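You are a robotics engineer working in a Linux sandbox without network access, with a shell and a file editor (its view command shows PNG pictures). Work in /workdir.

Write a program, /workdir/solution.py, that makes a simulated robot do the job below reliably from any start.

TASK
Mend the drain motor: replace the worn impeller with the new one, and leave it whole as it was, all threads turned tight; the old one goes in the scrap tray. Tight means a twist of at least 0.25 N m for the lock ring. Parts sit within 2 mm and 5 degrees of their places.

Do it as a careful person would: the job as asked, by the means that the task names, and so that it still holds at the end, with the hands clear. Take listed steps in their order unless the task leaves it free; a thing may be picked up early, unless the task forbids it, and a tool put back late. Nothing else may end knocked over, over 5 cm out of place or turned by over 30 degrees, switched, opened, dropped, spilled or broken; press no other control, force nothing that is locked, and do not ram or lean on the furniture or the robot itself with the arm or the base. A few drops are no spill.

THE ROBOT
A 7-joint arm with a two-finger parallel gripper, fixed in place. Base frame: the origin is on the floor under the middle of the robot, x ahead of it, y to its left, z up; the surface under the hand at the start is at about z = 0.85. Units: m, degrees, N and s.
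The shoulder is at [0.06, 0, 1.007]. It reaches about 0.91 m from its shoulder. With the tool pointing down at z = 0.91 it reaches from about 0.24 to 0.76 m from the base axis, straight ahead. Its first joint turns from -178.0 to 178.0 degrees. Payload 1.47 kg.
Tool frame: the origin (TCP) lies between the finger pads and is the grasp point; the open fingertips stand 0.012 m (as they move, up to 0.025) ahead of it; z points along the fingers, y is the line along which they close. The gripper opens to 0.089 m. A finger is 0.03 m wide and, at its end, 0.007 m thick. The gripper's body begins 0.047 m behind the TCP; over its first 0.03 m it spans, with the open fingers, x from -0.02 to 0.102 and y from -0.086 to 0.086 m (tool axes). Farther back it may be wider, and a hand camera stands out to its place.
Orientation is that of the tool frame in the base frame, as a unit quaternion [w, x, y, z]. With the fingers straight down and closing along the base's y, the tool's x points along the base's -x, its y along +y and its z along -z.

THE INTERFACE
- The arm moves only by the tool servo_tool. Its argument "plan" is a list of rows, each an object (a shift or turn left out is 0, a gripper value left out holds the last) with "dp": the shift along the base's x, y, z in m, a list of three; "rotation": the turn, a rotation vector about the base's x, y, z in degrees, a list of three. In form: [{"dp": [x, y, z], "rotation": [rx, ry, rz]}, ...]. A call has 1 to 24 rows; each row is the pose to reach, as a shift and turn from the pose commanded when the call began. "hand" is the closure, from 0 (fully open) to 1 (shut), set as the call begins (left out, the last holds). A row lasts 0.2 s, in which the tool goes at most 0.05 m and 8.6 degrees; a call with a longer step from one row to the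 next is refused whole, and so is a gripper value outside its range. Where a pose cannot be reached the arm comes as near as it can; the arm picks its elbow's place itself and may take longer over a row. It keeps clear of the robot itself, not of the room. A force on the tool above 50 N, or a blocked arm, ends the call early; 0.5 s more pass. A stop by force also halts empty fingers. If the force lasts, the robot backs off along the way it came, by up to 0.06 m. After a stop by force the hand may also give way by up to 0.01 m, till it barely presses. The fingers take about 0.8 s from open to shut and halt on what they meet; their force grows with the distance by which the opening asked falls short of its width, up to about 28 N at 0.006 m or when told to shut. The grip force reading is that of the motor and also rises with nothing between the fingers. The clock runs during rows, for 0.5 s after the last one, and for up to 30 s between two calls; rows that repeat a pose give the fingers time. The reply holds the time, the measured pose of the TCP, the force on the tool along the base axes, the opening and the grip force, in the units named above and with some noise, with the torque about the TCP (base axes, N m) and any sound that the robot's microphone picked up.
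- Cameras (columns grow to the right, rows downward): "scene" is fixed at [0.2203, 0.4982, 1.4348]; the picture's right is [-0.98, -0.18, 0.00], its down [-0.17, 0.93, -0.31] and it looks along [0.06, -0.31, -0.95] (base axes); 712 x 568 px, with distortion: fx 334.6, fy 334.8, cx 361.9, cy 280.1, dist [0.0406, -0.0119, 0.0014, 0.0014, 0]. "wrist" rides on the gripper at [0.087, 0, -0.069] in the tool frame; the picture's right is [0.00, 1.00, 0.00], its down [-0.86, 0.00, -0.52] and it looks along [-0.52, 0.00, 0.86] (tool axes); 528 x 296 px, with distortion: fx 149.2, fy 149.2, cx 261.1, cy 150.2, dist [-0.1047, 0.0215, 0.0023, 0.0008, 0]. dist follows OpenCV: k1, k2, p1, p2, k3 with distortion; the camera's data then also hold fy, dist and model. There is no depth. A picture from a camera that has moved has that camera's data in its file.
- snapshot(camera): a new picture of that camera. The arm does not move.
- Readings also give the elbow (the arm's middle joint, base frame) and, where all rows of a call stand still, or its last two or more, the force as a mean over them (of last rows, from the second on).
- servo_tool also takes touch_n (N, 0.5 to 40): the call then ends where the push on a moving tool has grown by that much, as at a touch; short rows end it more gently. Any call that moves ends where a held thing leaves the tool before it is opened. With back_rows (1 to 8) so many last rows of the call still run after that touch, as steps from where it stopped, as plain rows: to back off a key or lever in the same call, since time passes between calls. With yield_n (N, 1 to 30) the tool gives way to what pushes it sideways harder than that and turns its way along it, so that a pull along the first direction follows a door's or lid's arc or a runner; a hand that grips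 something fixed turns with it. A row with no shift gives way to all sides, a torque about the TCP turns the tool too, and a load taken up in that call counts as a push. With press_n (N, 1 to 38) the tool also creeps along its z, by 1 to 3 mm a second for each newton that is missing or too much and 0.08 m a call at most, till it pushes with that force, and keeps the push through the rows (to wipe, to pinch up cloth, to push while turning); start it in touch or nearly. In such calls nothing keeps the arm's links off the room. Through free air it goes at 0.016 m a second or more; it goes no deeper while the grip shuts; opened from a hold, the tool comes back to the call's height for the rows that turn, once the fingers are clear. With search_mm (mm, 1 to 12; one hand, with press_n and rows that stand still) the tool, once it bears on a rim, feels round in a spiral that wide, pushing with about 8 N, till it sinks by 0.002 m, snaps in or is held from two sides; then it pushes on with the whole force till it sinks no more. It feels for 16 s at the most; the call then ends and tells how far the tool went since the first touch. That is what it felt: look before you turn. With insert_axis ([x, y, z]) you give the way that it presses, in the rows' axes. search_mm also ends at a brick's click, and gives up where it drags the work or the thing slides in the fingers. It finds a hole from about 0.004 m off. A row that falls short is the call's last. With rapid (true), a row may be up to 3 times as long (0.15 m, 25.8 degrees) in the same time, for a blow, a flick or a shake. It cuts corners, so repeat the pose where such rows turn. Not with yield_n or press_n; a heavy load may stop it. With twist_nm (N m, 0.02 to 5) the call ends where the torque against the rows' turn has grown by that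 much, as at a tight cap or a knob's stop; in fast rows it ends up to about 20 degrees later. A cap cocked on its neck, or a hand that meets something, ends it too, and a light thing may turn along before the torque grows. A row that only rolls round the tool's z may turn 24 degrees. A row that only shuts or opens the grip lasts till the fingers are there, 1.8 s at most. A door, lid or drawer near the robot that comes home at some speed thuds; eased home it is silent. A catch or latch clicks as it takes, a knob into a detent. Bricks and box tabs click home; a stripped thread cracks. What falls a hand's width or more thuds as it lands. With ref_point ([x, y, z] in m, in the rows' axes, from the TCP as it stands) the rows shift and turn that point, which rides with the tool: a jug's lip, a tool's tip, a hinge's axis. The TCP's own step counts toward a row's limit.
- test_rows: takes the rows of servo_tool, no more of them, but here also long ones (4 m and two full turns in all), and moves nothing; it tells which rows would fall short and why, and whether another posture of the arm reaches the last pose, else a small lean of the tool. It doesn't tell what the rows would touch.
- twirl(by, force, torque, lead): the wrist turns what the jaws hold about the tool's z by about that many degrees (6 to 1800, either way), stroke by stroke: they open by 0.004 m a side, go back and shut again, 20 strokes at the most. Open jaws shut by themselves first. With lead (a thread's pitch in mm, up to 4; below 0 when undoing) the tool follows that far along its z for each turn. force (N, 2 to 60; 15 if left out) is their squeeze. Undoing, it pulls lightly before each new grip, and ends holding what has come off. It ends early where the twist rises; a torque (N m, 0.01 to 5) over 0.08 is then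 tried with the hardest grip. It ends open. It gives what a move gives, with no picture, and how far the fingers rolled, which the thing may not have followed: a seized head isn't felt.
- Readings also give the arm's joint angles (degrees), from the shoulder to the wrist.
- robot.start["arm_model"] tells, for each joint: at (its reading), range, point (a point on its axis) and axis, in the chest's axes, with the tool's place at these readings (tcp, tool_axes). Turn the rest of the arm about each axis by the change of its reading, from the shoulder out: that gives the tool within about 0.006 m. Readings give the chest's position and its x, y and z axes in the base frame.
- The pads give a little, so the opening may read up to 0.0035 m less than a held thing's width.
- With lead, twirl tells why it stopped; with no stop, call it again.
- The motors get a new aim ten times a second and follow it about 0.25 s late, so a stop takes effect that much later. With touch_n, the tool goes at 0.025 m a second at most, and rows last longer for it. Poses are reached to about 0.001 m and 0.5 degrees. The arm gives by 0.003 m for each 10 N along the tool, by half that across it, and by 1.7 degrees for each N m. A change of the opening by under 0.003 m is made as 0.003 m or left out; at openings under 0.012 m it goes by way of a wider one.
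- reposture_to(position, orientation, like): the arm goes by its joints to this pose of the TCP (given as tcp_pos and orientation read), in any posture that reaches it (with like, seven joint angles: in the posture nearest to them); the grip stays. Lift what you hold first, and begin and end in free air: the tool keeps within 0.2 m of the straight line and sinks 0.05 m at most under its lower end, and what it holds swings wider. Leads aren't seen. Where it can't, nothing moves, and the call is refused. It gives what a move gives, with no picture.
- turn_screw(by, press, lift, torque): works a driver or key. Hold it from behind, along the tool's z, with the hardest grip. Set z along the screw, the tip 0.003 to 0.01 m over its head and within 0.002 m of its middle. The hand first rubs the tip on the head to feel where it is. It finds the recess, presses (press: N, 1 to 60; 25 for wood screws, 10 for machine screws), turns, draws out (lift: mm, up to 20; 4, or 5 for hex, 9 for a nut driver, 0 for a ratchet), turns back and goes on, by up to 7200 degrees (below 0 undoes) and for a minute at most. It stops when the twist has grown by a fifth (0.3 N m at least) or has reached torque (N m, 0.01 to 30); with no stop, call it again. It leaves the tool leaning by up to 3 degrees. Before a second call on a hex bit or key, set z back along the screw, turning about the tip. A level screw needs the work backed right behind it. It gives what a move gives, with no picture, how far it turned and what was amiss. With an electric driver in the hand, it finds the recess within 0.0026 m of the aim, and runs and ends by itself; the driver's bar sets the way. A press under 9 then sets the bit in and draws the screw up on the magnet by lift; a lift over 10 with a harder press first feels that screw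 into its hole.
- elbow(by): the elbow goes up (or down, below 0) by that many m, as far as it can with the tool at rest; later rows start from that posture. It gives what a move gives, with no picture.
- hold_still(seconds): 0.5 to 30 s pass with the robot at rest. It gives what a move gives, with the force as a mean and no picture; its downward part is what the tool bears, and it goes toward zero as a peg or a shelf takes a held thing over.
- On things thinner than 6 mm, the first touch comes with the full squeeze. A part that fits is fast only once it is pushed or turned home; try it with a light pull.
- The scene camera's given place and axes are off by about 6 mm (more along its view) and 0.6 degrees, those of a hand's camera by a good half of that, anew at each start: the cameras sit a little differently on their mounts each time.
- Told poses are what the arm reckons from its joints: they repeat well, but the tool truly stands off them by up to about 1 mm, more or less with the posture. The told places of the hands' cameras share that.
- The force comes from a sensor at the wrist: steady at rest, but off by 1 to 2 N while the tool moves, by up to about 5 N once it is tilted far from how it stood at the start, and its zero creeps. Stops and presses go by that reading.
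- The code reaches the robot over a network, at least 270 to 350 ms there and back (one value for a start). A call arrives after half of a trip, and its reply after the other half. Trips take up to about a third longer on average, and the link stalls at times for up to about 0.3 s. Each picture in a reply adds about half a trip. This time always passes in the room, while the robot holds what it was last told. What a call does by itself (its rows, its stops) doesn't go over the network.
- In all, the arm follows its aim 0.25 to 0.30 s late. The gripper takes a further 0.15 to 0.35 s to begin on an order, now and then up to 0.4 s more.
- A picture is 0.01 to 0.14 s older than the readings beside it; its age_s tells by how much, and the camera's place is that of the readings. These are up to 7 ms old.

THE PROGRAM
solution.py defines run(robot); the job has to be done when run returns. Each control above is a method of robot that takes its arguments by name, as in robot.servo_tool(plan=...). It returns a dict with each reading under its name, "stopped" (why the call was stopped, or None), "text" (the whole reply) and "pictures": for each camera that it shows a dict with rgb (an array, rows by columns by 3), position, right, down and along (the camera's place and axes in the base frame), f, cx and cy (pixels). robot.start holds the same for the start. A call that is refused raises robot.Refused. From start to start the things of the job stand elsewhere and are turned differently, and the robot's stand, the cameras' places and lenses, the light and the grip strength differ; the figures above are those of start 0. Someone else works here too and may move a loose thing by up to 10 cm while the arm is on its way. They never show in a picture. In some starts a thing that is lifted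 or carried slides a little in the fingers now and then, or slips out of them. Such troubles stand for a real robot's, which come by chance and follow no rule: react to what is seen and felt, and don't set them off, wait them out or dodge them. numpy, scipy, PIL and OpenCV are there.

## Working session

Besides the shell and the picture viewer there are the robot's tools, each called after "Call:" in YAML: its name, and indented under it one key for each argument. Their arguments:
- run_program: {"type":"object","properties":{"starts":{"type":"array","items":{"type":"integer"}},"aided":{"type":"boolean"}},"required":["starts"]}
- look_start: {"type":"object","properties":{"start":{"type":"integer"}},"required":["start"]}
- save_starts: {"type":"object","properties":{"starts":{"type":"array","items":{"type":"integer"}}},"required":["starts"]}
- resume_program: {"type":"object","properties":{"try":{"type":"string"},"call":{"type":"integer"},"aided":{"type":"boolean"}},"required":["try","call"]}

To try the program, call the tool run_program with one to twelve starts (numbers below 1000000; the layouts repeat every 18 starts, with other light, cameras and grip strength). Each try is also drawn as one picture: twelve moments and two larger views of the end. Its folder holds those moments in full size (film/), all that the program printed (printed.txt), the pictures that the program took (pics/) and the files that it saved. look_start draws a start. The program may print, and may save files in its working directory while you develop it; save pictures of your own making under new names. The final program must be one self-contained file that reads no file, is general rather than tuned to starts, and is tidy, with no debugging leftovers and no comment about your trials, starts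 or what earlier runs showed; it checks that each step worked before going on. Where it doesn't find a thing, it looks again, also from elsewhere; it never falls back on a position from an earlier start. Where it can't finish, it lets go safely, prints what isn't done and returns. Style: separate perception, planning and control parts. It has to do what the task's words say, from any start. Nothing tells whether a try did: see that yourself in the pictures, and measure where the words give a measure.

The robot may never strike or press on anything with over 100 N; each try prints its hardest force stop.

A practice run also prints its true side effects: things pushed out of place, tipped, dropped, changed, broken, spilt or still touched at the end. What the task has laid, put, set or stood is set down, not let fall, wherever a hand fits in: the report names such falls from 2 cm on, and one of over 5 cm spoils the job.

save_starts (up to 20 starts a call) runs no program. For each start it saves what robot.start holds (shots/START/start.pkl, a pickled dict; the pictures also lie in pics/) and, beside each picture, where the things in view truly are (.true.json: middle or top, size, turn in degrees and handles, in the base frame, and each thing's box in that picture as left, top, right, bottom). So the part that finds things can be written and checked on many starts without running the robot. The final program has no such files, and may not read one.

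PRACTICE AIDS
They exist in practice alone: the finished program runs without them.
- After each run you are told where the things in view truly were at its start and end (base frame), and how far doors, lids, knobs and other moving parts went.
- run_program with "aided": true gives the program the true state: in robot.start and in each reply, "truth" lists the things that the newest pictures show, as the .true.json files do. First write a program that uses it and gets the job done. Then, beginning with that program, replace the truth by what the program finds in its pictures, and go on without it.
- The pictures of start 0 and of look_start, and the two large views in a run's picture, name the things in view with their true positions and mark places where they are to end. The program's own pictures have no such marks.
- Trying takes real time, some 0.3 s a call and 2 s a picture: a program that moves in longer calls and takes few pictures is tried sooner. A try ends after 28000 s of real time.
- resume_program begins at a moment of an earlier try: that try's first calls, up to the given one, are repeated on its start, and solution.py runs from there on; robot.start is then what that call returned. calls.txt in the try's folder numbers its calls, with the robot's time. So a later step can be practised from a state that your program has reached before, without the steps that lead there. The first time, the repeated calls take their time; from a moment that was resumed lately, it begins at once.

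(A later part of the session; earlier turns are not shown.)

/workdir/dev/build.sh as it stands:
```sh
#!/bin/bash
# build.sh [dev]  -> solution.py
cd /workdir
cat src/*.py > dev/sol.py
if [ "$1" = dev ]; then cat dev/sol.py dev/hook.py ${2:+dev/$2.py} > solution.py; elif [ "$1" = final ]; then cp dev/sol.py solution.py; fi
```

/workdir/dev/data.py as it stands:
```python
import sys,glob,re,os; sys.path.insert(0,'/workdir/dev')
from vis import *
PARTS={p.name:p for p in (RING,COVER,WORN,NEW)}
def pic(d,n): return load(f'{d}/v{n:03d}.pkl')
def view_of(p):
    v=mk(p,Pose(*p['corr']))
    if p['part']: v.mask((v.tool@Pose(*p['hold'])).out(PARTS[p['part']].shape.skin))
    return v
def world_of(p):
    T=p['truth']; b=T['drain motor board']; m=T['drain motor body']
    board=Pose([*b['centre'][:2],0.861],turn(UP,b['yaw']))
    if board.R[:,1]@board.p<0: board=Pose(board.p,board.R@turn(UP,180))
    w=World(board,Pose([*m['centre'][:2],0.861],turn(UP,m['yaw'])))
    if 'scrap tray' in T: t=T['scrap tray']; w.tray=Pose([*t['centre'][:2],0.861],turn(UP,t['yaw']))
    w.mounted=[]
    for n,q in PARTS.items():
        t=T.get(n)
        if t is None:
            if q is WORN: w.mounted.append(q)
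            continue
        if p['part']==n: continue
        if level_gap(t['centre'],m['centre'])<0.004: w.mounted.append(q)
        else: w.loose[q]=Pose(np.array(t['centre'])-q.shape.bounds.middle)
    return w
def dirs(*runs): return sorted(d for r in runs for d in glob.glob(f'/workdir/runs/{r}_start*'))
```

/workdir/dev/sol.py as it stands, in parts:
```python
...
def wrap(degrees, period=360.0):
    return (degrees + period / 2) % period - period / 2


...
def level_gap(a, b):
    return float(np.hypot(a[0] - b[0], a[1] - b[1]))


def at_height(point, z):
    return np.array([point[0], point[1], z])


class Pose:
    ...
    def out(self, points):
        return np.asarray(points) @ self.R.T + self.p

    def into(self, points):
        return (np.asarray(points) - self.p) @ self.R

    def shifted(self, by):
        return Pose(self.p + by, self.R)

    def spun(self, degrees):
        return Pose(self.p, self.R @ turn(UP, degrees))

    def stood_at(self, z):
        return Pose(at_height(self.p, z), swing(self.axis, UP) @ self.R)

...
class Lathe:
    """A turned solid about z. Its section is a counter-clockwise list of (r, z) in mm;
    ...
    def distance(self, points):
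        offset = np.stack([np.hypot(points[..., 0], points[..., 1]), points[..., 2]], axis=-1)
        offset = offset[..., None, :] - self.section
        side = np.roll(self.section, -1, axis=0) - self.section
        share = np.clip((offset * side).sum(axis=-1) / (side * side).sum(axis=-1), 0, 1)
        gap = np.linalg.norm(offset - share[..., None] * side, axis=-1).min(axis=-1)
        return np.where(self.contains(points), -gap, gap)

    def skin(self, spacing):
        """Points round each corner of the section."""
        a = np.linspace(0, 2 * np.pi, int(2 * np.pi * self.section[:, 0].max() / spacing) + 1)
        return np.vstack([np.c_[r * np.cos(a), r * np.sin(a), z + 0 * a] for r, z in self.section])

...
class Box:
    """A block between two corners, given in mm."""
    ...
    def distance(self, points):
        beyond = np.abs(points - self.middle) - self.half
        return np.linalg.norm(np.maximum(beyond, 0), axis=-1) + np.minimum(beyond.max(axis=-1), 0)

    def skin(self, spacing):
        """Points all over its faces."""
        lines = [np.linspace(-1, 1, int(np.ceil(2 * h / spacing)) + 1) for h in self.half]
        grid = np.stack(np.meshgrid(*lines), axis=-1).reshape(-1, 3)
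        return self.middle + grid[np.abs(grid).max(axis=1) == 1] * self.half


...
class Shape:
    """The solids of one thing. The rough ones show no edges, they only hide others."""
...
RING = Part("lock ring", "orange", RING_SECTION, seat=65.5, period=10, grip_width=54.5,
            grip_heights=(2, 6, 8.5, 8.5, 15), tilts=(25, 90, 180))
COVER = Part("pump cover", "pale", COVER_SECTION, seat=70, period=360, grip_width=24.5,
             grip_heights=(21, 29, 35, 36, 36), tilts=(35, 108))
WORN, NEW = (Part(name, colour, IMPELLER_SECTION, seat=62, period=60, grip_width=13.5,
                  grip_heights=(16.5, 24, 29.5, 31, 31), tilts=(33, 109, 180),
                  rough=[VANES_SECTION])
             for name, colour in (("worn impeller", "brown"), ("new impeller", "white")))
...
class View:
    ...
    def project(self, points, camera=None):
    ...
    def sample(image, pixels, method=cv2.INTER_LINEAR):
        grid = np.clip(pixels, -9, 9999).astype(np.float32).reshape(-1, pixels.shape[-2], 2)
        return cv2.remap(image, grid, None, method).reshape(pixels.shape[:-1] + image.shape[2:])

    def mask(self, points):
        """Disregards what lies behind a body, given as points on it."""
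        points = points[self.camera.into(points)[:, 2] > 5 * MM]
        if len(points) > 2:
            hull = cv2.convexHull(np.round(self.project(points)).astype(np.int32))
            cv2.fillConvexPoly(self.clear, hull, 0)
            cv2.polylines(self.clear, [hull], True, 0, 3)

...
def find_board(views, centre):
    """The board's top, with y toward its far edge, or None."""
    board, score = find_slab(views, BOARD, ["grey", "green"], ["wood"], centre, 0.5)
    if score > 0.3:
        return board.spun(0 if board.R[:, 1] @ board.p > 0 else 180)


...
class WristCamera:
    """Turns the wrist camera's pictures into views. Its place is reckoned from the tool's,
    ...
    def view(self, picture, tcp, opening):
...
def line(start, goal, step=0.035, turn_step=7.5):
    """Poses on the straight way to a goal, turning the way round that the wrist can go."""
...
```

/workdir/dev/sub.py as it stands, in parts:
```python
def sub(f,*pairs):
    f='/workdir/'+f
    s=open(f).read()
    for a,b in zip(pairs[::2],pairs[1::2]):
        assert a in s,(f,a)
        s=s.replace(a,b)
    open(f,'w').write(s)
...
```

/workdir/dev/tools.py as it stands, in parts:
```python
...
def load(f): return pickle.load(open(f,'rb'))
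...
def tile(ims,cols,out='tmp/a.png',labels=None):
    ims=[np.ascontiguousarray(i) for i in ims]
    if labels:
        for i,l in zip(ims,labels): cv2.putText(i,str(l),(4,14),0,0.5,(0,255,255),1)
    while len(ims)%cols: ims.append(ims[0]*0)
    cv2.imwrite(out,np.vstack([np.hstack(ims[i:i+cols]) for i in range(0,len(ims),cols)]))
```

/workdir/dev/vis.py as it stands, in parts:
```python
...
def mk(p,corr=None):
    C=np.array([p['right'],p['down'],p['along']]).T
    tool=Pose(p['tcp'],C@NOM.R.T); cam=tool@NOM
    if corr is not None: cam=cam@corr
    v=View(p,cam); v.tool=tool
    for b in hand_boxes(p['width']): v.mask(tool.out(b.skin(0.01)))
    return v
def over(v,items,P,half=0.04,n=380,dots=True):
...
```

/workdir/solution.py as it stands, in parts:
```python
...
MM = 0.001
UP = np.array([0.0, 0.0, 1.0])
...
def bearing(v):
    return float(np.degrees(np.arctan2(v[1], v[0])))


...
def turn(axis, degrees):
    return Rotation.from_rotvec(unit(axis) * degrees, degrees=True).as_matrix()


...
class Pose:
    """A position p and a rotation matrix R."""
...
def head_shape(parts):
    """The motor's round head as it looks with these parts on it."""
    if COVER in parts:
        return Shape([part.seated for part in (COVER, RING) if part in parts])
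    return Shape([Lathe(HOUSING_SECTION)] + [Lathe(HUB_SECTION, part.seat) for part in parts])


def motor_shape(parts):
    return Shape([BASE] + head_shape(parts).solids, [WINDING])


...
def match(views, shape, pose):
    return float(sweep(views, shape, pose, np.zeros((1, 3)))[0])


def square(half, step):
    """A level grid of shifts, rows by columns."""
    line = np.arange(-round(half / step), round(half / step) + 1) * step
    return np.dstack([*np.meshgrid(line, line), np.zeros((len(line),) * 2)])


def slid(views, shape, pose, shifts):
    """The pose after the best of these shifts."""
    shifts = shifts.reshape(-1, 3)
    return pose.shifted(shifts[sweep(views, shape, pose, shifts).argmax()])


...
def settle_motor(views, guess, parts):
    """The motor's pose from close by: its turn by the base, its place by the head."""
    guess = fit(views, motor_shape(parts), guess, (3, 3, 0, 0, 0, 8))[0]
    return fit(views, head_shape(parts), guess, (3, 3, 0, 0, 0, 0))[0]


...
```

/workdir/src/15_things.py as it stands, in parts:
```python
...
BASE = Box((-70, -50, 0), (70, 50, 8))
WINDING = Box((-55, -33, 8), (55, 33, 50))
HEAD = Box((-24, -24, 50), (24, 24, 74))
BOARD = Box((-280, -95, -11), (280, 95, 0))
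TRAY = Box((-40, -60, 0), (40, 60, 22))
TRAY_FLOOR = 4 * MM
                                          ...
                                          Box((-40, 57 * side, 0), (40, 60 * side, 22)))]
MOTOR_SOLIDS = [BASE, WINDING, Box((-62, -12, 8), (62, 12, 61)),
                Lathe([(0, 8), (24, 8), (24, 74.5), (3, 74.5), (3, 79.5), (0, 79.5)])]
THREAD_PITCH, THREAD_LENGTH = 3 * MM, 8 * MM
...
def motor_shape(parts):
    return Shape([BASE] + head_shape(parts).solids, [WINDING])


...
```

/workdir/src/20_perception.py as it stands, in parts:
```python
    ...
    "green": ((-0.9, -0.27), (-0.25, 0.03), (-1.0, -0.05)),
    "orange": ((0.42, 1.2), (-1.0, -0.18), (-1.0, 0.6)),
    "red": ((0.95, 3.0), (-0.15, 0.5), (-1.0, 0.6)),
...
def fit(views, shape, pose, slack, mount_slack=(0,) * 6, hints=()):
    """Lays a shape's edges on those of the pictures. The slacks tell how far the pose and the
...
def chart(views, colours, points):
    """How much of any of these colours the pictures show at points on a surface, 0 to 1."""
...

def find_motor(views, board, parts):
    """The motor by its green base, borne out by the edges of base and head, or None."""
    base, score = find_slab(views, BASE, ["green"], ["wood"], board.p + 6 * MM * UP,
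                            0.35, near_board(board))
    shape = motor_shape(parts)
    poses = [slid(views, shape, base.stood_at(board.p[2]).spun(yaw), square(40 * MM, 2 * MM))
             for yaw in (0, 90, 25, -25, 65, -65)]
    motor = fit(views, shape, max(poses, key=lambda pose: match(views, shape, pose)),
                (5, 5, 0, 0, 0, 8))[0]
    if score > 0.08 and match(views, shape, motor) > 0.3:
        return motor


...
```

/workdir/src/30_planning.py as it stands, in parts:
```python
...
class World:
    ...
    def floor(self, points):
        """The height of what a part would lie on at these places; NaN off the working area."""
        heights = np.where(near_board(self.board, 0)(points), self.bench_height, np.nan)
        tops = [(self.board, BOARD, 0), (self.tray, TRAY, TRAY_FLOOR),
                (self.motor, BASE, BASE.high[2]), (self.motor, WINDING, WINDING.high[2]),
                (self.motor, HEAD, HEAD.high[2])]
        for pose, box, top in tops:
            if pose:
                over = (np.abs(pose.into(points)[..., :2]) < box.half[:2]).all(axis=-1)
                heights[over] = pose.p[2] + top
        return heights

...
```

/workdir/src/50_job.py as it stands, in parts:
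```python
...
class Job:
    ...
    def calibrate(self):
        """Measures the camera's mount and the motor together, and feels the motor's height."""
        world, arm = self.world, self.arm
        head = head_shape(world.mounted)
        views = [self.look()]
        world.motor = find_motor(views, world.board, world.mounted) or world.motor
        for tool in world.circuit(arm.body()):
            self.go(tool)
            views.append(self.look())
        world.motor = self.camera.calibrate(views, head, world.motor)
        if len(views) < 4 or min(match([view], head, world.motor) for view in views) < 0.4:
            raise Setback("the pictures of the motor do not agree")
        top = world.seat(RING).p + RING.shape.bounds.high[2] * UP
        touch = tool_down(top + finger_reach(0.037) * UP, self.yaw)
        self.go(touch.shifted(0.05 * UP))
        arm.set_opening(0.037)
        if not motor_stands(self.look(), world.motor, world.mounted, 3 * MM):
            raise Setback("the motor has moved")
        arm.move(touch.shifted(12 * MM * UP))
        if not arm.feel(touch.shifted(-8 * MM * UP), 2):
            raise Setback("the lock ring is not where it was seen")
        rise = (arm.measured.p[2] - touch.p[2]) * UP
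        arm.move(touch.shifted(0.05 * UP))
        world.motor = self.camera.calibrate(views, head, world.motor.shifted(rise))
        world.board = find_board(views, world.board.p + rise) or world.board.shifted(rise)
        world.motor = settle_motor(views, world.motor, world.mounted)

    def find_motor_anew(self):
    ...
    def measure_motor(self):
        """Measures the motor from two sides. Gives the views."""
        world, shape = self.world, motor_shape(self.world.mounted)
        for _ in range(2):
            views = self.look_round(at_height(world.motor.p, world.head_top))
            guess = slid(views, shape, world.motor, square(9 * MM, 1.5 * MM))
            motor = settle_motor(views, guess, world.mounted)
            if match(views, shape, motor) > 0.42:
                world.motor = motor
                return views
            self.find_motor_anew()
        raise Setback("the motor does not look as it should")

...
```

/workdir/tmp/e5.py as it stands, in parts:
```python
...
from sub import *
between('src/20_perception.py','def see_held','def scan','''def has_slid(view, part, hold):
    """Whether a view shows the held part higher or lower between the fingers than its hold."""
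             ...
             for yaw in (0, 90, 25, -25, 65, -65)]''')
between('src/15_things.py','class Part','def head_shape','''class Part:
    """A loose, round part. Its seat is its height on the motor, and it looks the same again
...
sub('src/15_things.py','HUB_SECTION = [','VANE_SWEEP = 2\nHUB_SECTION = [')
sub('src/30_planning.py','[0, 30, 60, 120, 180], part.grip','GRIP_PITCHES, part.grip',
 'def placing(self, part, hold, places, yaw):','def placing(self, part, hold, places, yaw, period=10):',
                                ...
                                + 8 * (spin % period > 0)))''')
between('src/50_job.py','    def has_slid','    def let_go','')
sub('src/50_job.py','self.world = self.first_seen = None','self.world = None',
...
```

Call:
run_program:
  starts: [100,101]

```text
start 100: the program ran to its end; ended at 608 s after 252 calls; force stops 0; side effects: none; picture: runs/021_start100/film.png
truly, at the start (base frame, m): drain motor body middle [0.306, 0.512, 0.901], turned -48.0 degrees; new impeller middle [0.373, 0.338, 0.876], turned -41.0 degrees; pump cover middle [0.306, 0.512, 0.952], turned -48.0 degrees; lock ring middle [0.306, 0.512, 0.935], turned -48.0 degrees; scrap top [0.536, 0.303, 0.865], turned -46.0 degrees; scrap tray middle [0.536, 0.303, 0.872], turned -46.0 degrees; drain motor board middle [0.374, 0.469, 0.855], turned -46.0 degrees; button press lever middle [0.668, 0.525, 1.142], turned to -0.0 degrees (shut 0.0, open 45.0); press ram middle [0.65, 0.552, 0.998], slid to -0.0 (shut 0.0, open 0.052)
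truly, at the end (base frame, m): drain motor body middle [0.305, 0.512, 0.901], turned -48.0 degrees; new impeller middle [0.306, 0.512, 0.938], turned -48.0 degrees; pump cover middle [0.305, 0.512, 0.952], turned -48.0 degrees; lock ring middle [0.305, 0.512, 0.935], turned 15.0 degrees; worn impeller middle [0.539, 0.304, 0.88], turned -49.0 degrees; scrap top [0.536, 0.303, 0.865], turned -46.0 degrees; drain motor board middle [0.373, 0.469, 0.855], turned -46.0 degrees; scrap tray middle [0.536, 0.303, 0.872], turned -46.0 degrees; leaflet middle [0.4, 0.684, 0.997], turned -45.0 degrees
truly, parts that move: button press lever turns from 0 (shut) to 45 (open) degrees: -0 at the start, -0 to -0 on the way, -0 at the end; press ram slides from 0 (shut) to 52 (open) mm: -0 at the start, -0 to -0 on the way, -0 at the end; sealer arm turns from -28 (shut) to 0 (open) degrees: -28 at the start, -28 to -28 on the way, -28 at the end; ultrasonic timer turns from 0 (shut) to 270 (open) degrees: 0 at the start, 0 to 0 on the way, 0 at the end; till key 1 slides from 0 (shut) to 3 (open) mm: -0 at the start, -0 to -0 on the way, -0 at the end
The drain motor is mended.

start 101: the program ran to its end; ended at 616 s after 249 calls; force stops 0; side effects: none; picture: runs/021_start101/film.png
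truly, at the start (base frame, m): drain motor body middle [0.406, 0.413, 0.901], turned -41.0 degrees; new impeller middle [0.537, 0.317, 0.876], turned 73.0 degrees; pump cover middle [0.406, 0.413, 0.952], turned -41.0 degrees; lock ring middle [0.406, 0.413, 0.935], turned -41.0 degrees; scrap top [0.489, 0.207, 0.865], turned 171.0 degrees; leaflet middle [0.471, 0.542, 0.997], turned -45.0 degrees; drain motor board middle [0.456, 0.329, 0.855], turned -45.0 degrees; scrap tray middle [0.489, 0.207, 0.872], turned 171.0 degrees; laundry brush middle [0.163, 0.559, 0.871], turned -35.0 degrees
truly, at the end (base frame, m): drain motor body middle [0.405, 0.412, 0.901], turned -41.0 degrees; pump cover middle [0.406, 0.411, 0.952], turned -43.0 degrees; lock ring middle [0.405, 0.412, 0.935], turned 6.0 degrees; worn impeller middle [0.489, 0.207, 0.88], turned -42.0 degrees; scrap top [0.489, 0.207, 0.865], turned 171.0 degrees; drain motor board middle [0.456, 0.329, 0.855], turned -45.0 degrees; scrap tray middle [0.489, 0.207, 0.872], turned 171.0 degrees; leaflet middle [0.471, 0.542, 0.997], turned -45.0 degrees; laundry brush middle [0.163, 0.559, 0.871], turned -35.0 degrees; button press lever middle [0.738, 0.383, 1.142], turned to -0.0 degrees (shut 0.0, open 45.0)
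truly, parts that move: button press lever turns from 0 (shut) to 45 (open) degrees: -0 at the start, -0 to -0 on the way, -0 at the end; press ram slides from 0 (shut) to 52 (open) mm: -0 at the start, -0 to -0 on the way, -0 at the end; printer switch turns from 0 (shut) to 50 (open) degrees: -0 at the start, -0 to -0 on the way, -0 at the end; ultrasonic timer turns from 0 (shut) to 270 (open) degrees: 0 at the start, 0 to 0 on the way, 0 at the end
The drain motor is mended.
```

```bash
cd /workdir && cp solution.py dev/fallback1.py && cat > tmp/m1.py <<'E'
import sys; sys.path.insert(0,'/workdir/dev')
from data import *
d='/workdir/runs/020_start1'
motor=Pose([.42262,.23427,.861],turn(UP,-127))
print(pic(d,55)['truth']['drain motor body'])
shape=motor_shape([])
for n in range(55,62):
    p=pic(d,n); v=view_of(p)
    s=settle_motor([v],motor,[])
    print(n,np.round(p['tcp'],3),(s.p-motor.p)/MM,bearing(s.R[:,0]),'all %.2f head %.2f'%(match([v],shape,s),match([v],head_shape([]),s)), 'at known %.2f %.2f'%(match([v],shape,motor),match([v],head_shape([]),motor)))
for a in (56,59):
    views=[view_of(pic(d,n)) for n in (a,a+1)]
    guess = slid(views, shape, motor, square(9 * MM, 1.5 * MM))
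    s=settle_motor(views,guess,[])
    print((guess.p-motor.p)/MM,(s.p-motor.p)/MM,bearing(s.R[:,0]),match(views,shape,s),match(views,head_shape([]),s))
ims=[over(view_of(pic(d,n)),[(shape,motor)],motor.p+0.04*UP,0.09,450) for n in (55,56,57)]
ims+=[over(view_of(pic(d,n)),[(shape,motor)],motor.p+0.07*UP,0.035,450) for n in (55,56,57)]
tile(ims,3)
E
python tmp/m1.py
```

```text
{'name': 'drain motor body', 'centre': [0.423, 0.233, 0.901], 'size': [0.14, 0.1, 0.08], 'yaw': -43.0, 'tilt': 0, 'foot_top_z': [0.861, 0.941]}
55 [0.46 0.22 1.  ] [0.09 0.15 0.  ] -123.06346421496492 all 0.39 head 0.61 at known 0.38 0.61
56 [0.46 0.24 1.  ] [ 0.07 -0.24  0.  ] -123.44685780848802 all 0.36 head 0.59 at known 0.30 0.57
57 [0.43 0.19 1.  ] [-0.14  0.14  0.  ] -129.96350310354927 all 0.35 head 0.65 at known 0.34 0.66
58 [0.42 0.23 1.07] [-0.15 -0.27  0.  ] -126.08026485045123 all 0.37 head 0.50 at known 0.38 0.51
59 [0.46 0.24 1.  ] [ 0.22 -0.43  0.  ] -124.36027550303965 all 0.37 head 0.61 at known 0.30 0.59
60 [0.43 0.2  1.  ] [-0.04 -0.04  0.  ] -130.31964644733893 all 0.34 head 0.59 at known 0.32 0.59
61 [0.42 0.23 1.07] [0.15 0.16 0.  ] -123.42270804857814 all 0.36 head 0.50 at known 0.35 0.49
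[0. 0. 0.] [-0.05 -0.06  0.  ] -123.8653929242742 0.3423398122676776 0.6150861944555454
[0. 0. 0.] [ 0.14 -0.31  0.  ] -124.30720756499299 0.33931112639367333 0.6044452534482873
```

View /workdir/tmp/a.png

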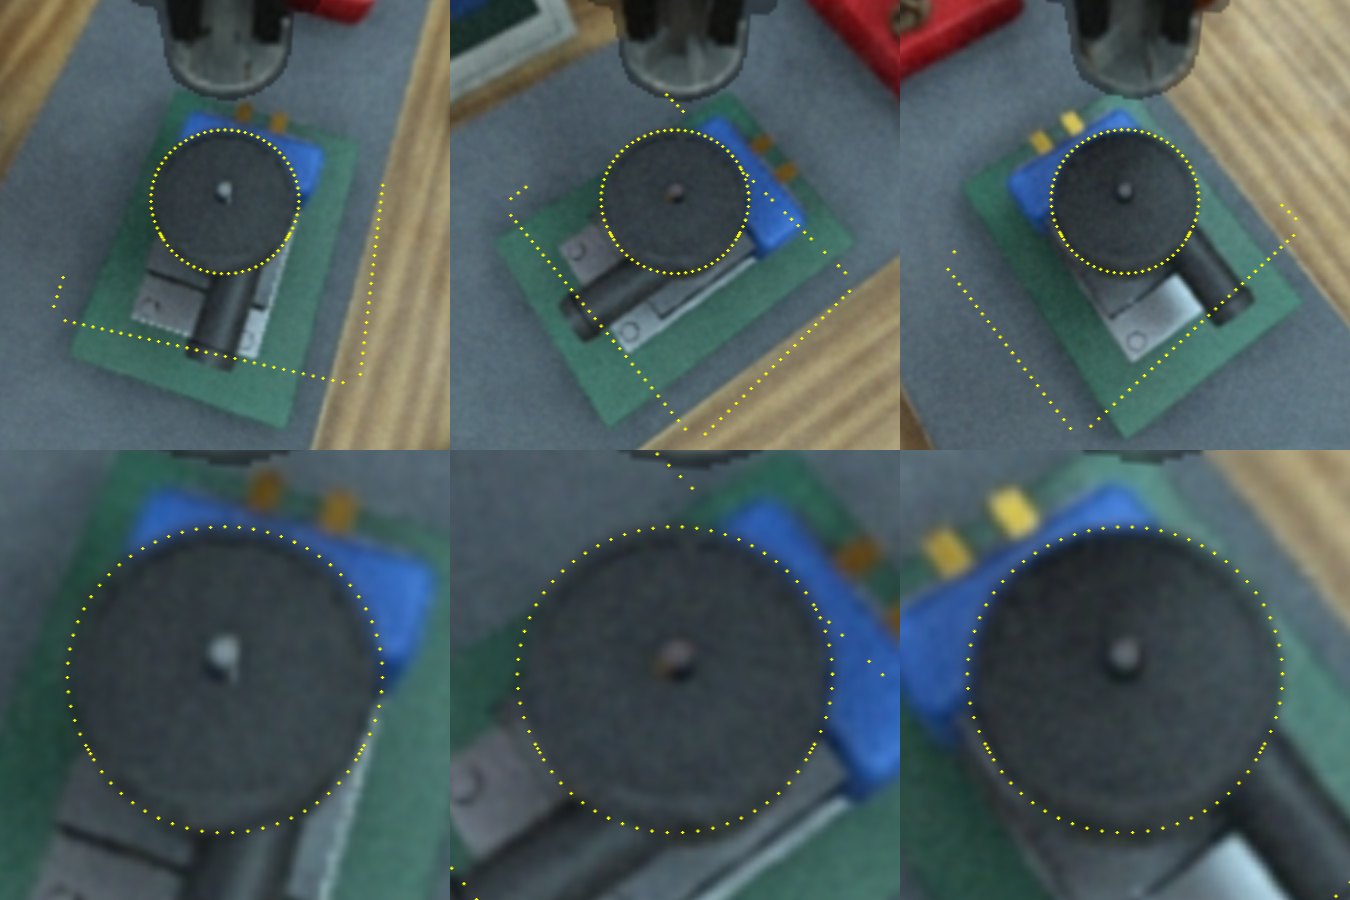

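```bash
cd /workdir && cat > tmp/m2.py <<'E'
import sys; sys.path.insert(0,'/workdir/dev')
from data import *
for d in dirs('018','019','020','013','014','012'):
    try: L=open(d+'/log.txt').read()
    except: continue
    y=[float(x) for x in re.findall(r' yaw (-?[\d.]+)',L)]
    if not y: continue
    t=pic(d,3)['truth']['drain motor body']['yaw']
    print(d[-11:],t,np.round(wrap(np.array(y)-t,180),0)[:9])
E
python tmp/m2.py; ls shots | tr '\n' ' '; ls runs/021_start100 runs/021_start100/pics | head -20
```

```text
0 1 10 11 12 13 14 15 16 17 2 3 4 5 6 7 8 9 runs/021_start100:
calls.txt
film
film.png
pics
printed.txt
solution.py

runs/021_start100/pics:
000_scene.json
000_scene.png
000_wrist.json
000_wrist.png
002_wrist.json
002_wrist.png
005_wrist.json
005_wrist.png
007_wrist.json
007_wrist.png
010_wrist.jsonTraceback (most recent call last):
  File "/workdir/tmp/m2.py", line 8, in <module>
    t=pic(d,3)['truth']['drain motor body']['yaw']
      ~~~^^^^^
  File "/workdir/dev/data.py", line 4, in pic
    def pic(d,n): return load(f'{d}/v{n:03d}.pkl')
                         ~~~~^^^^^^^^^^^^^^^^^^^^^
  File "/workdir/dev/tools.py", line 2, in load
    def load(f): return pickle.load(open(f,'rb'))
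                                    ~~~~^^^^^^^^
FileNotFoundError: [Errno 2] No such file or directory: '/workdir/runs/014_start0/v003.pkl'
```

```bash
cd /workdir && sed -i "s/t=pic(d,3)/t=load(sorted(glob.glob(d+'\/v*.pkl'))[0])/" tmp/m2.py && python tmp/m2.py 2>&1 | tail -40
```

```text
/014_start0 -62.0 [-0.]
/014_start4 -53.0 [0.]
/014_start6 -66.0 [-0.]
/014_start7 -35.0 [0.]
/014_start8 -50.0 [-0.]
/014_start9 -59.0 [-3.]
018_start10 -48.0 [-0. -0. -0. -0. -0. -0. -1.]
018_start11 -41.0 [-0.  0.  0. -0.  1.  2.  1.]
018_start12 -50.0 [1. 1. 0. 0.]
018_start13 -67.0 [0.]
018_start14 -37.0 [0.]
018_start15 -37.0 [ 0.  0.  0.  0.  0. -1. -1.]
018_start16 -49.0 [-0. -0.  0.  0.  0.  1.  1.]
018_start17 -49.0 [1. 0. 1. 1. 1. 1. 0.]
019_start12 -50.0 [1. 1. 1. 1. 1. 2. 1.]
019_start13 -67.0 [ 0.  0.  0.  0. -0. -0. -0.]
019_start14 -37.0 [ 0. -0. -1.  0.  1.  2.  1.]
019_start20 -31.0 [-0. -1. -1.  0.  0.  1.  1.]
019_start21 -48.0 [ 0. -0. -0. -0. -0. -0. -0.]
019_start23 -35.0 [0. 0. 0. 0. 1. 2. 1.]
/020_start1 -44.0 [-82. -84. -84. -83. -83. -83. -83. -83. -83.]
/020_start3 -48.0 [-0.  1. -0. -0.]
/020_start4 -53.0 [0. 0. 0. 0. 0. 1. 0.]
/020_start6 -66.0 [0. 0. 0. 0. 0. 1. 0.]
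/020_start7 -35.0 [0. 1. 0. 1.]
/020_start8 -50.0 [0. 0. 0. 0. 0. 2. 0.]
```

```bash
cd /workdir && cat > tmp/m3.py <<'E'
import sys; sys.path.insert(0,'/workdir/dev')
from data import *
d='/workdir/runs/019_start13'
ims=[]
for n in (2,3,4,5,6,8,9,10,11,12,13,17):
    p=pic(d,n); v=view_of(p); w=world_of(p)
    ims.append(over(v,[],w.motor.p+0.04*UP,0.085,380))
tile(ims,4)
E
python tmp/m3.py
```

```text
(no output)
```

View /workdir/tmp/a.png

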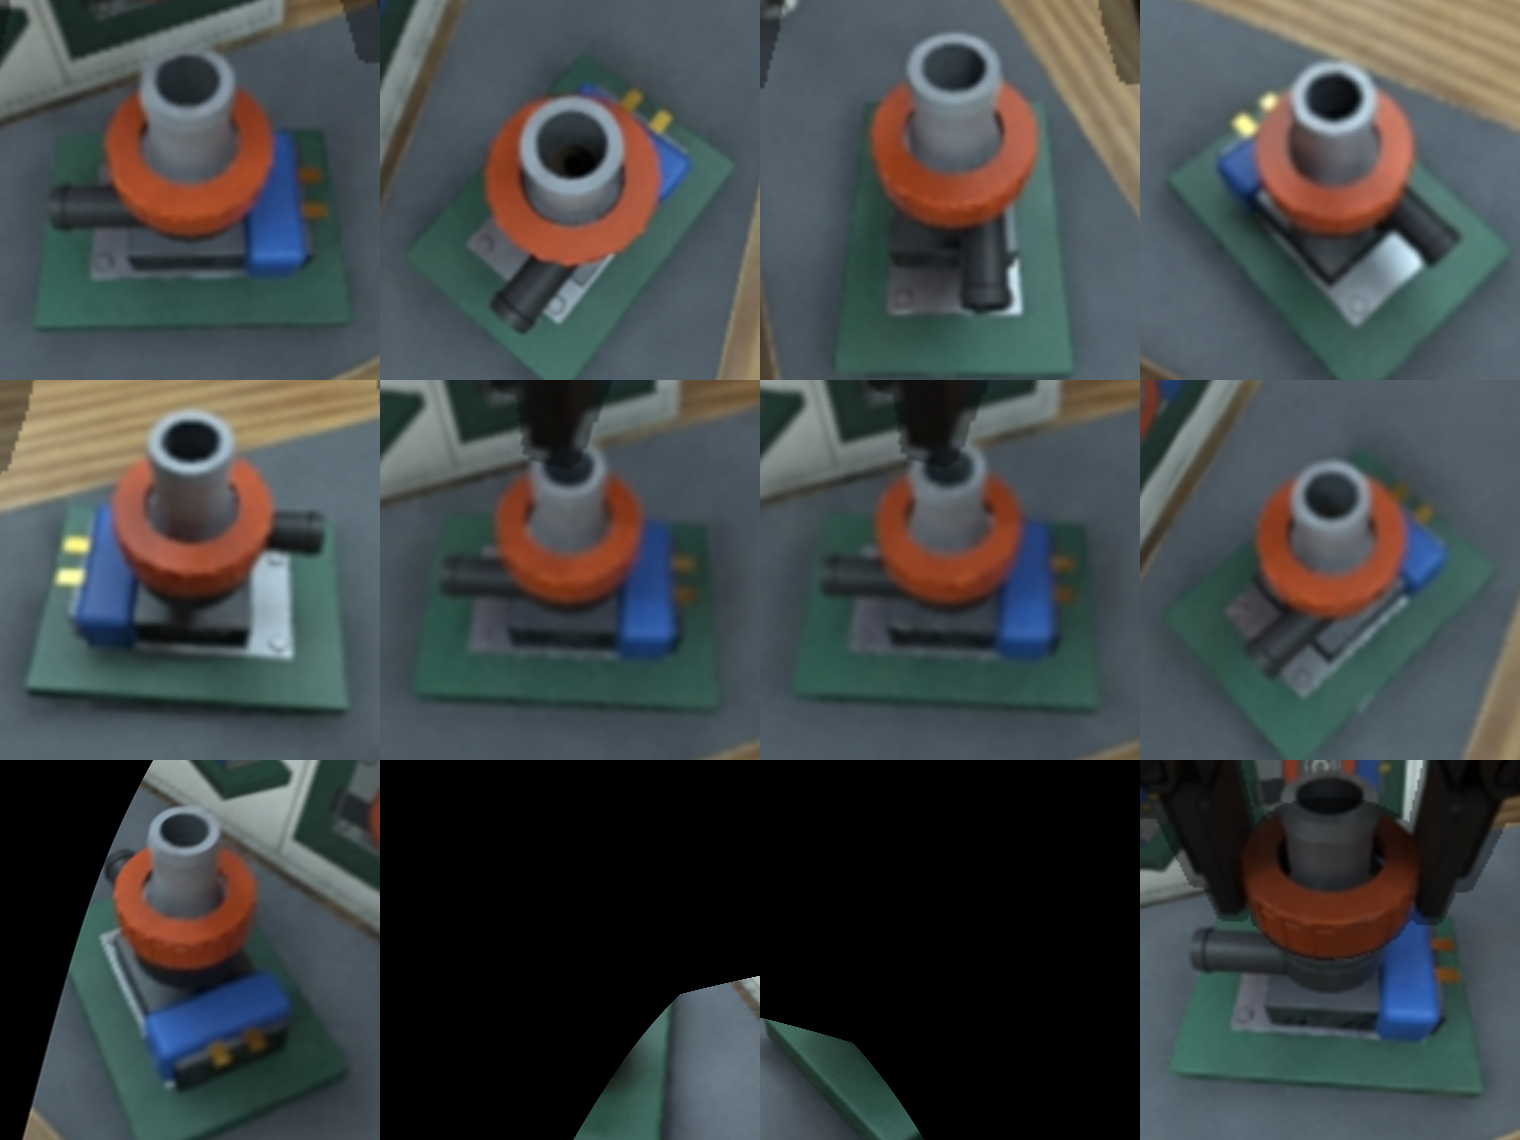

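```bash
cd /workdir && cat > tmp/m4.py <<'E'
import sys; sys.path.insert(0,'/workdir/dev')
from data import *
from scipy.optimize import minimize
V=[]
for d in dirs('019'):
    L=open(d+'/log.txt').read()
    m=re.search(r'calibrate.* yaw (-?[\d.]+) p \[([^\]]*)\]',L); 
    motor=Pose(np.array(m.group(2).split(),float)*MM,turn(UP,pic(d,3)['truth']['drain motor body']['yaw']))
    corr=Pose(*pic(d,12)['corr'])
    for n in range(2,45):
        try: p=pic(d,n)
        except: break
        v=mk(p,corr)
        if p['part']: v.mask((v.tool@Pose(*p['hold'])).out(PARTS[p['part']].shape.skin))
        w=world_of(p)
        if np.linalg.norm(v.camera.p-motor.p)<0.26 and level_gap(p['tcp'],motor.p)<0.06:
            if len(w.mounted)>=1: 
                for q in w.mounted: v.mask(motor.shifted(q.seat*UP).out(q.shape.skin))
            V.append((v,motor,len(w.mounted)))
print(len(V))
import pickle; pickle.dump([(v,m,k) for v,m,k in V[::2]],open('tmp/V.pkl','wb'))
# multi-view colour consistency slices
def slab(axis,val,ra,rb,sel):
    A,B=np.meshgrid(np.arange(*ra,0.4),np.arange(*rb,0.4)[::-1])
    P=np.insert(np.dstack([A,B]),axis,val,axis=2)*MM
    acc=0;n=0
    for v,m,k in V:
        if not sel(m.into(v.camera.p)): continue
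        px=v.project(m.out(P)); c=v.sample(v.clear,px)[...,None]
        acc=acc+v.sample(v.rgb,px,cv2.INTER_CUBIC)*c*170/np.percentile(v.rgb,90); n=n+c
    im=np.clip(acc/np.maximum(n,1e-3)*1.3,0,255).astype(np.uint8)[...,::-1].copy()
    for x in range(-70,71,10):
        cv2.line(im,(int((x-ra[0])/0.4),0),(int((x-ra[0])/0.4),6+6*(x%50==0)),(0,255,255))
        cv2.line(im,(0,int((rb[1]-x)/0.4)),(6+6*(x%50==0),int((rb[1]-x)/0.4)),(0,255,255))
    return im
zs=(8,11,20,26,32,38,44,50,56,62,68,74)
tile([slab(2,z,(-75,75),(-55,55),lambda e:True) for z in zs],4,labels=zs)
E
python tmp/m4.py
```

```text
137
```

View /workdir/tmp/a.png

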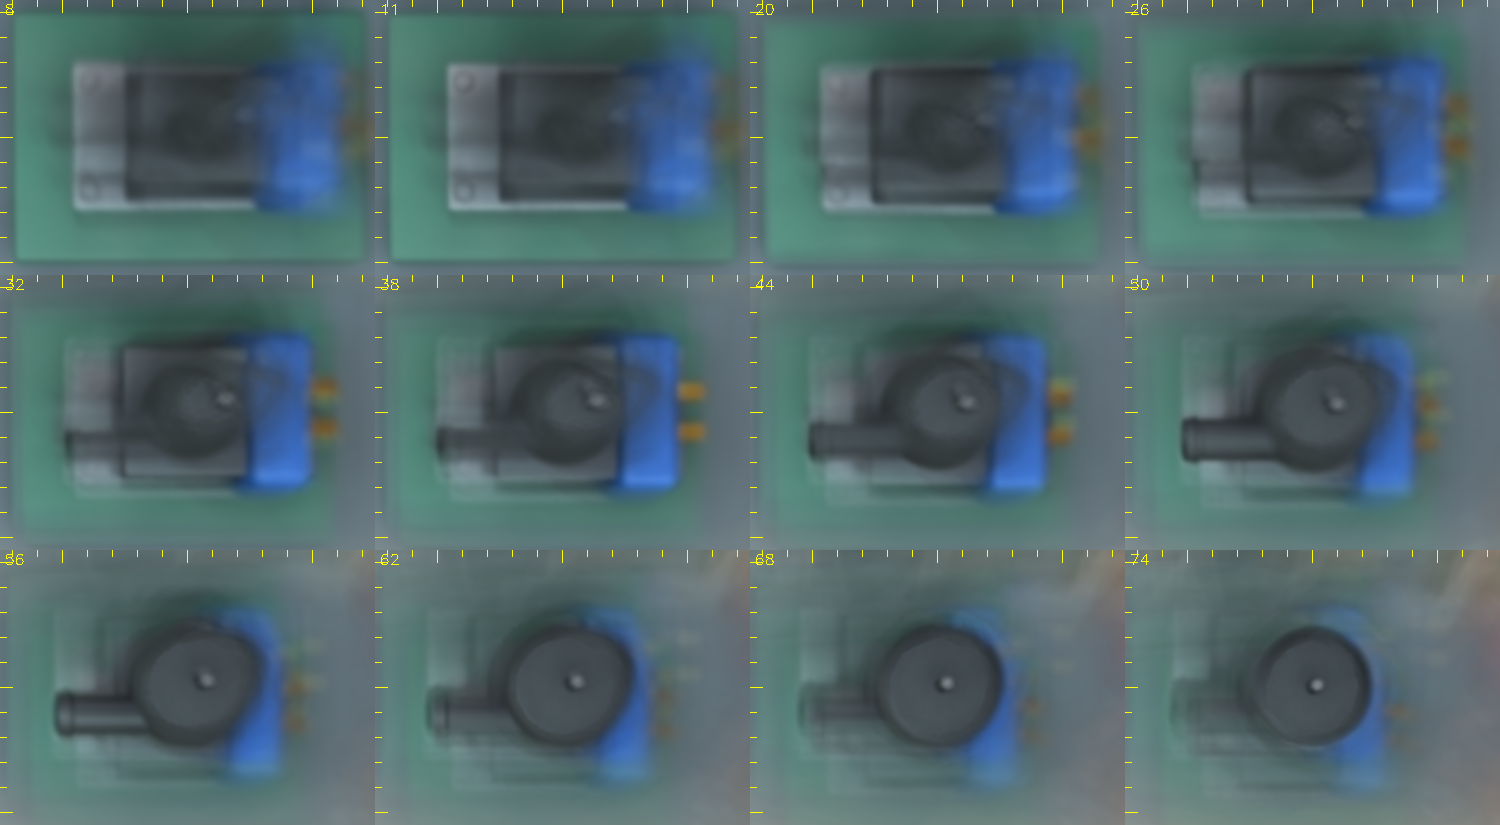

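```bash
cd /workdir && cat > tmp/e1.py <<'E'
import sys; sys.path.insert(0,'/workdir/dev')
from sub import *
sub('src/15_things.py',
'''WINDING = Box((-55, -33, 8), (55, 33, 50))
''','''PLATE = Box((-46, -29, 8), (46, 29, 10.5))
STACK = Box((-26, -26, 8), (26, 26, 33))
COIL = Box((24, -30.5, 8), (46.5, 30.5, 39))
TERMINALS = Box((46, -12, 14), (58, 12, 39))
SPOUT = Box((-54, -20, 43), (-15, -2, 61))
''',
'''MOTOR_SOLIDS = [BASE, WINDING, Box((-62, -12, 8), (62, 12, 61)),
''','''MOTOR_SOLIDS = [BASE, PLATE, STACK, COIL, TERMINALS, SPOUT,
''',
'''    return Shape([BASE] + head_shape(parts).solids, [WINDING])''',
'''    neck = Lathe([(0, 33), (22, 33), (22, 65), (0, 65)])
    return Shape([BASE, COIL] + head_shape(parts).solids, [STACK, SPOUT, neck])''')
sub('src/20_perception.py',
'''    "orange": (''','''    "blue": ((-1.6, -0.2), (0.3, 1.3), (-1.2, 0.8)),
    "orange": (''',
'''def find_motor(views, board, parts):''','''def turned_motor(views, motor):
    """The motor, turned about its head till its coil and its base lie on their colours."""
    coil = COIL.skin(4 * MM)
    base = BASE.skin(8 * MM) * [0.93, 0.9, 1]
    coil = coil[coil[:, 2] == coil[:, 2].max()]
    base = base[(base[:, 2] == base[:, 2].max()) & (PLATE.distance(base) > 10 * MM)]
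    poses = [motor.spun(yaw) for yaw in range(0, 360, 3)]
    scores = sum(chart(views, [colour], np.array([pose.out(points) for pose in poses])).mean(axis=1)
                 for colour, points in (("blue", coil), ("green", base)))
    return poses[scores.argmax()]


def find_motor(views, board, parts):''',
'''    poses = [slid(views, shape, base.stood_at(board.p[2]).spun(yaw), square(40 * MM, 2 * MM))
             for yaw in (0, 90, 25, -25, 65, -65)]
    motor = fit(views, shape, max(poses, key=lambda pose: match(views, shape, pose)),
                (5, 5, 0, 0, 0, 8))[0]
''','''    poses = [slid(views, shape, base.stood_at(board.p[2]).spun(yaw), square(40 * MM, 2 * MM))
             for yaw in range(0, 360, 30)]
    motor = turned_motor(views, max(poses, key=lambda pose: match(views, shape, pose)))
    motor = fit(views, shape, motor, (5, 5, 0, 0, 0, 8))[0]
''')
sub('src/30_planning.py',
'''        tops = [(self.board, BOARD, 0), (self.tray, TRAY, TRAY_FLOOR),
                (self.motor, BASE, BASE.high[2]), (self.motor, WINDING, WINDING.high[2]),
                (self.motor, HEAD, HEAD.high[2])]
        for pose, box, top in tops:
            if pose:
                over = (np.abs(pose.into(points)[..., :2]) < box.half[:2]).all(axis=-1)
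''','''        tops = [(self.board, BOARD, 0), (self.tray, TRAY, TRAY_FLOOR)]
        tops += [(self.motor, box, box.high[2]) for box in (BASE, PLATE, STACK, COIL, HEAD)]
        for pose, box, top in tops:
            if pose:
                over = (np.abs(pose.into(points) - box.middle) < box.half)[..., :2].all(axis=-1)
''')
sub('src/50_job.py',
'''        world.motor = settle_motor(views, world.motor, world.mounted)
''','''        world.motor = settle_motor(views, turned_motor(views, world.motor), world.mounted)
''',
'''            motor = settle_motor(views, guess, world.mounted)
''','''            motor = settle_motor(views, turned_motor(views, guess), world.mounted)
''')
E
python tmp/e1.py && dev/build.sh && cat > tmp/m5.py <<'E'
import sys; sys.path.insert(0,'/workdir/dev')
from data import *
import json
print(list(load('shots/0/start.pkl').keys()))
for s in range(18):
    st=load(f'shots/{s}/start.pkl'); T={t['name']:t for t in json.load(open(glob.glob(f'shots/{s}/pics/*scene.true.json')[0]))['things']} if 0 else None
    break
print(glob.glob('shots/0/pics/*')); print(open(glob.glob('shots/0/pics/*wrist.true.json')[0]).read()[:500])
E
python tmp/m5.py
```

```text
['stopped', 'text', 'time', 'tcp_pos', 'orientation', 'force', 'ft_torque', 'gripper_width', 'grasp_force', 'joint angles', 'elbow', 'chest position', 'chest axes', 'pictures', 'arm_model']
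['shots/0/pics/000_wrist.true.json', 'shots/0/pics/000_scene.png', 'shots/0/pics/000_wrist.json', 'shots/0/pics/000_scene.json', 'shots/0/pics/000_scene.true.json', 'shots/0/pics/000_wrist.png']
{"time_s": 0.0, "things": [{"name": "drain motor body", "centre": [0.419, 0.479, 0.901], "size": [0.14, 0.1, 0.08], "yaw": -62.0, "tilt": 0, "foot_top_z": [0.861, 0.941], "box": [299, 106, 365, 163]}, {"name": "new impeller", "centre": [0.454, 0.348, 0.876], "size": [0.034, 0.034, 0.031], "yaw": -135.0, "tilt": 0, "foot_top_z": [0.861, 0.892], "box": [272, 142, 285, 157]}, {"name": "pump cover", "centre": [0.419, 0.479, 0.952], "size": [0.047, 0.047, 0.043], "yaw": -62.0, "tilt": 0, "foot_top_z"
```

```bash
cd /workdir && cat > tmp/m5.py <<'E'
import sys; sys.path.insert(0,'/workdir/dev')
from data import *
import json
for s in range(18):
    st=load(f'shots/{s}/start.pkl'); T={}
    for c in ('scene','wrist'): T.update({t['name']:t for t in json.load(open(f'shots/{s}/pics/000_{c}.true.json'))['things']})
    v=WristCamera().view(st['pictures']['wrist'],st['tcp_pos'],st['gripper_width'])
    t0=time.time()
    b=find_board([v],at_height(st['tcp_pos'],0.861)); m=b and find_motor([v],b,[WORN,COVER,RING])
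    t=T['drain motor body']
    print(s,m and (np.round((m.p-t['centre'])[:2]/MM,1),round(wrap(bearing(m.R[:,0])-t['yaw'])),round(match([v],motor_shape([WORN,COVER,RING]),m),2)),round(time.time()-t0,1))
E
python tmp/m5.py &
cd /workdir && cat > tmp/m6.py <<'E'
import sys; sys.path.insert(0,'/workdir/dev')
from data import *
R={}
for d in dirs('019','020','018'):
    try: corr=Pose(*pic(d,12)['corr'])
    except: continue
    for n in range(2,64):
        try: p=pic(d,n)
        except: break
        w=world_of(p); v=mk(p,corr)
        if p['part']: v.mask((v.tool@Pose(*p['hold'])).out(PARTS[p['part']].shape.skin))
        if not(np.linalg.norm(v.camera.p-w.motor.p)<0.28 and level_gap(p['tcp'],w.motor.p)<0.045): continue
        if COVER not in w.mounted and WORN in w.mounted and NEW in w.mounted: w.mounted.remove(WORN)
        m=turned_motor([v],w.motor.spun(77)); e0=wrap(bearing(m.R[:,0])-bearing(w.motor.R[:,0]))
        s=settle_motor([v],w.motor,w.mounted); 
        R.setdefault(tuple(q.name[:4] for q in w.mounted if COVER not in w.mounted or q in (COVER,RING)),[]).append((e0,wrap(bearing(s.R[:,0])-bearing(w.motor.R[:,0])),match([v],motor_shape(w.mounted),s),match([v],head_shape(w.mounted),s),d[-10:],n))
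for k,r in R.items():
    a=np.array([x[:4] for x in r]); print(k,len(r)); print(np.percentile(a,[0,2,50,98,100],axis=0).T); print(sorted(r,key=lambda x:x[2])[:2]); print([x[4:] for x in r if abs(x[0])>10])
E
python tmp/m6.py > tmp/m6.out; wait; cat tmp/m6.out
```

```text
0 (array([ 1.8, -5.8]), 0, 0.67) 1.6
1 (array([-2.4,  3. ]), 1, 0.68) 1.4
2 (array([-1.8,  6.4]), 0, 0.73) 1.3
3 (array([-4.8, -0.5]), 0, 0.64) 1.4
4 (array([-3.6, -2.8]), 1, 0.74) 1.6
5 (array([-5.5, -5.2]), -2, 0.67) 1.4
6 (array([ 2.7, -3.8]), 0, 0.72) 1.5
7 (array([-2.5, -3.7]), 0, 0.68) 1.5
8 (array([1. , 0.1]), -1, 0.72) 1.5
9 (array([-2.4, -2.8]), 0, 0.74) 1.5
10 (array([-2.8, -3.6]), -1, 0.66) 1.5
11 (array([-3.3,  0.1]), 0, 0.6) 1.5
12 (array([3.4, 1.2]), 0, 0.69) 1.4
13 (array([-1.2,  0.5]), -1, 0.68) 1.5
14 (array([-1.9, -4.8]), 0, 0.72) 1.5
15 (array([-4.4,  2.6]), 0, 0.69) 1.3
16 (array([-5. ,  0.4]), -1, 0.69) 1.3
17 (array([-3.6, -3.8]), 1, 0.74) 1.3
('lock', 'pump') 179
[[-178.   -178.     -1.    176.    179.  ]
 [  -2.01   -1.85   -0.1     1.82    2.52]
 [   0.62    0.66    0.73    0.78    0.79]
 [   0.74    0.76    0.83    0.87    0.87]]
[(4.999999999999972, -2.013349029643905, 0.6205258789101411, 0.7475823465309476, '020_start1', 16), (4.999999999999972, 0.6475550565798187, 0.6412535606620493, 0.738055877687371, '020_start1', 6)]
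[('18_start10', 12), ('18_start13', 4), ('18_start16', 4), ('18_start17', 4), ('19_start13', 4), ('19_start13', 14), ('19_start13', 53), ('19_start21', 4), ('19_start21', 12), ('19_start21', 51), ('020_start1', 7), ('020_start3', 4), ('020_start3', 12), ('020_start6', 4), ('020_start6', 12), ('020_start8', 4), ('020_start8', 14), ('020_start8', 49)]
('pump',) 121
[[-7.   -7.   -4.    5.    5.  ]
 [-2.04 -1.46  0.18  1.99  2.06]
 [ 0.41  0.57  0.67  0.76  0.76]
 [ 0.14  0.29  0.81  0.89  0.9 ]]
[(-4.0, 0.5980648031486169, 0.4064733102192852, 0.13612238021343032, '18_start17', 22), (-4.0, -0.30887330806399405, 0.516855794820031, 0.2578673148891788, '19_start21', 15)]
[]
('worn',) 84
[[-4.   -4.   -4.    5.    5.  ]
 [-1.43 -1.28  0.12  1.72  2.  ]
 [ 0.34  0.43  0.57  0.67  0.68]
 [ 0.06  0.08  0.64  0.73  0.74]]
[(-4.0, 0.640896704146229, 0.33961244358056736, 0.3228744498005063, '020_start3', 19), (-4.0, -0.19683913485778248, 0.42185895230758624, 0.3719365215550479, '18_start10', 22)]
[]
() 35
[[-4.   -4.   -1.    5.    5.  ]
 [-0.99 -0.73  0.21  1.06  1.11]
 [ 0.43  0.45  0.55  0.63  0.64]
 [ 0.31  0.44  0.61  0.69  0.69]]
[(-4.0, 0.0004121506359524574, 0.4278301066488439, 0.30530820706523415, '19_start20', 26), (-1.0, -0.9852913586829288, 0.4537075983941104, 0.5907639872041085, '020_start1', 60)]
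[]
('new ',) 41
[[-4.   -4.   -1.    5.    5.  ]
 [-0.78 -0.77  0.32  1.25  1.25]
 [ 0.57  0.58  0.62  0.68  0.68]
 [ 0.63  0.63  0.68  0.72  0.73]]
[(5.0, 0.8820624909756134, 0.5736642802777954, 0.629865677375761, '18_start16', 39), (-4.0, 0.548924944202497, 0.5769522388921743, 0.6628578602759273, '19_start12', 40)]
[]
```

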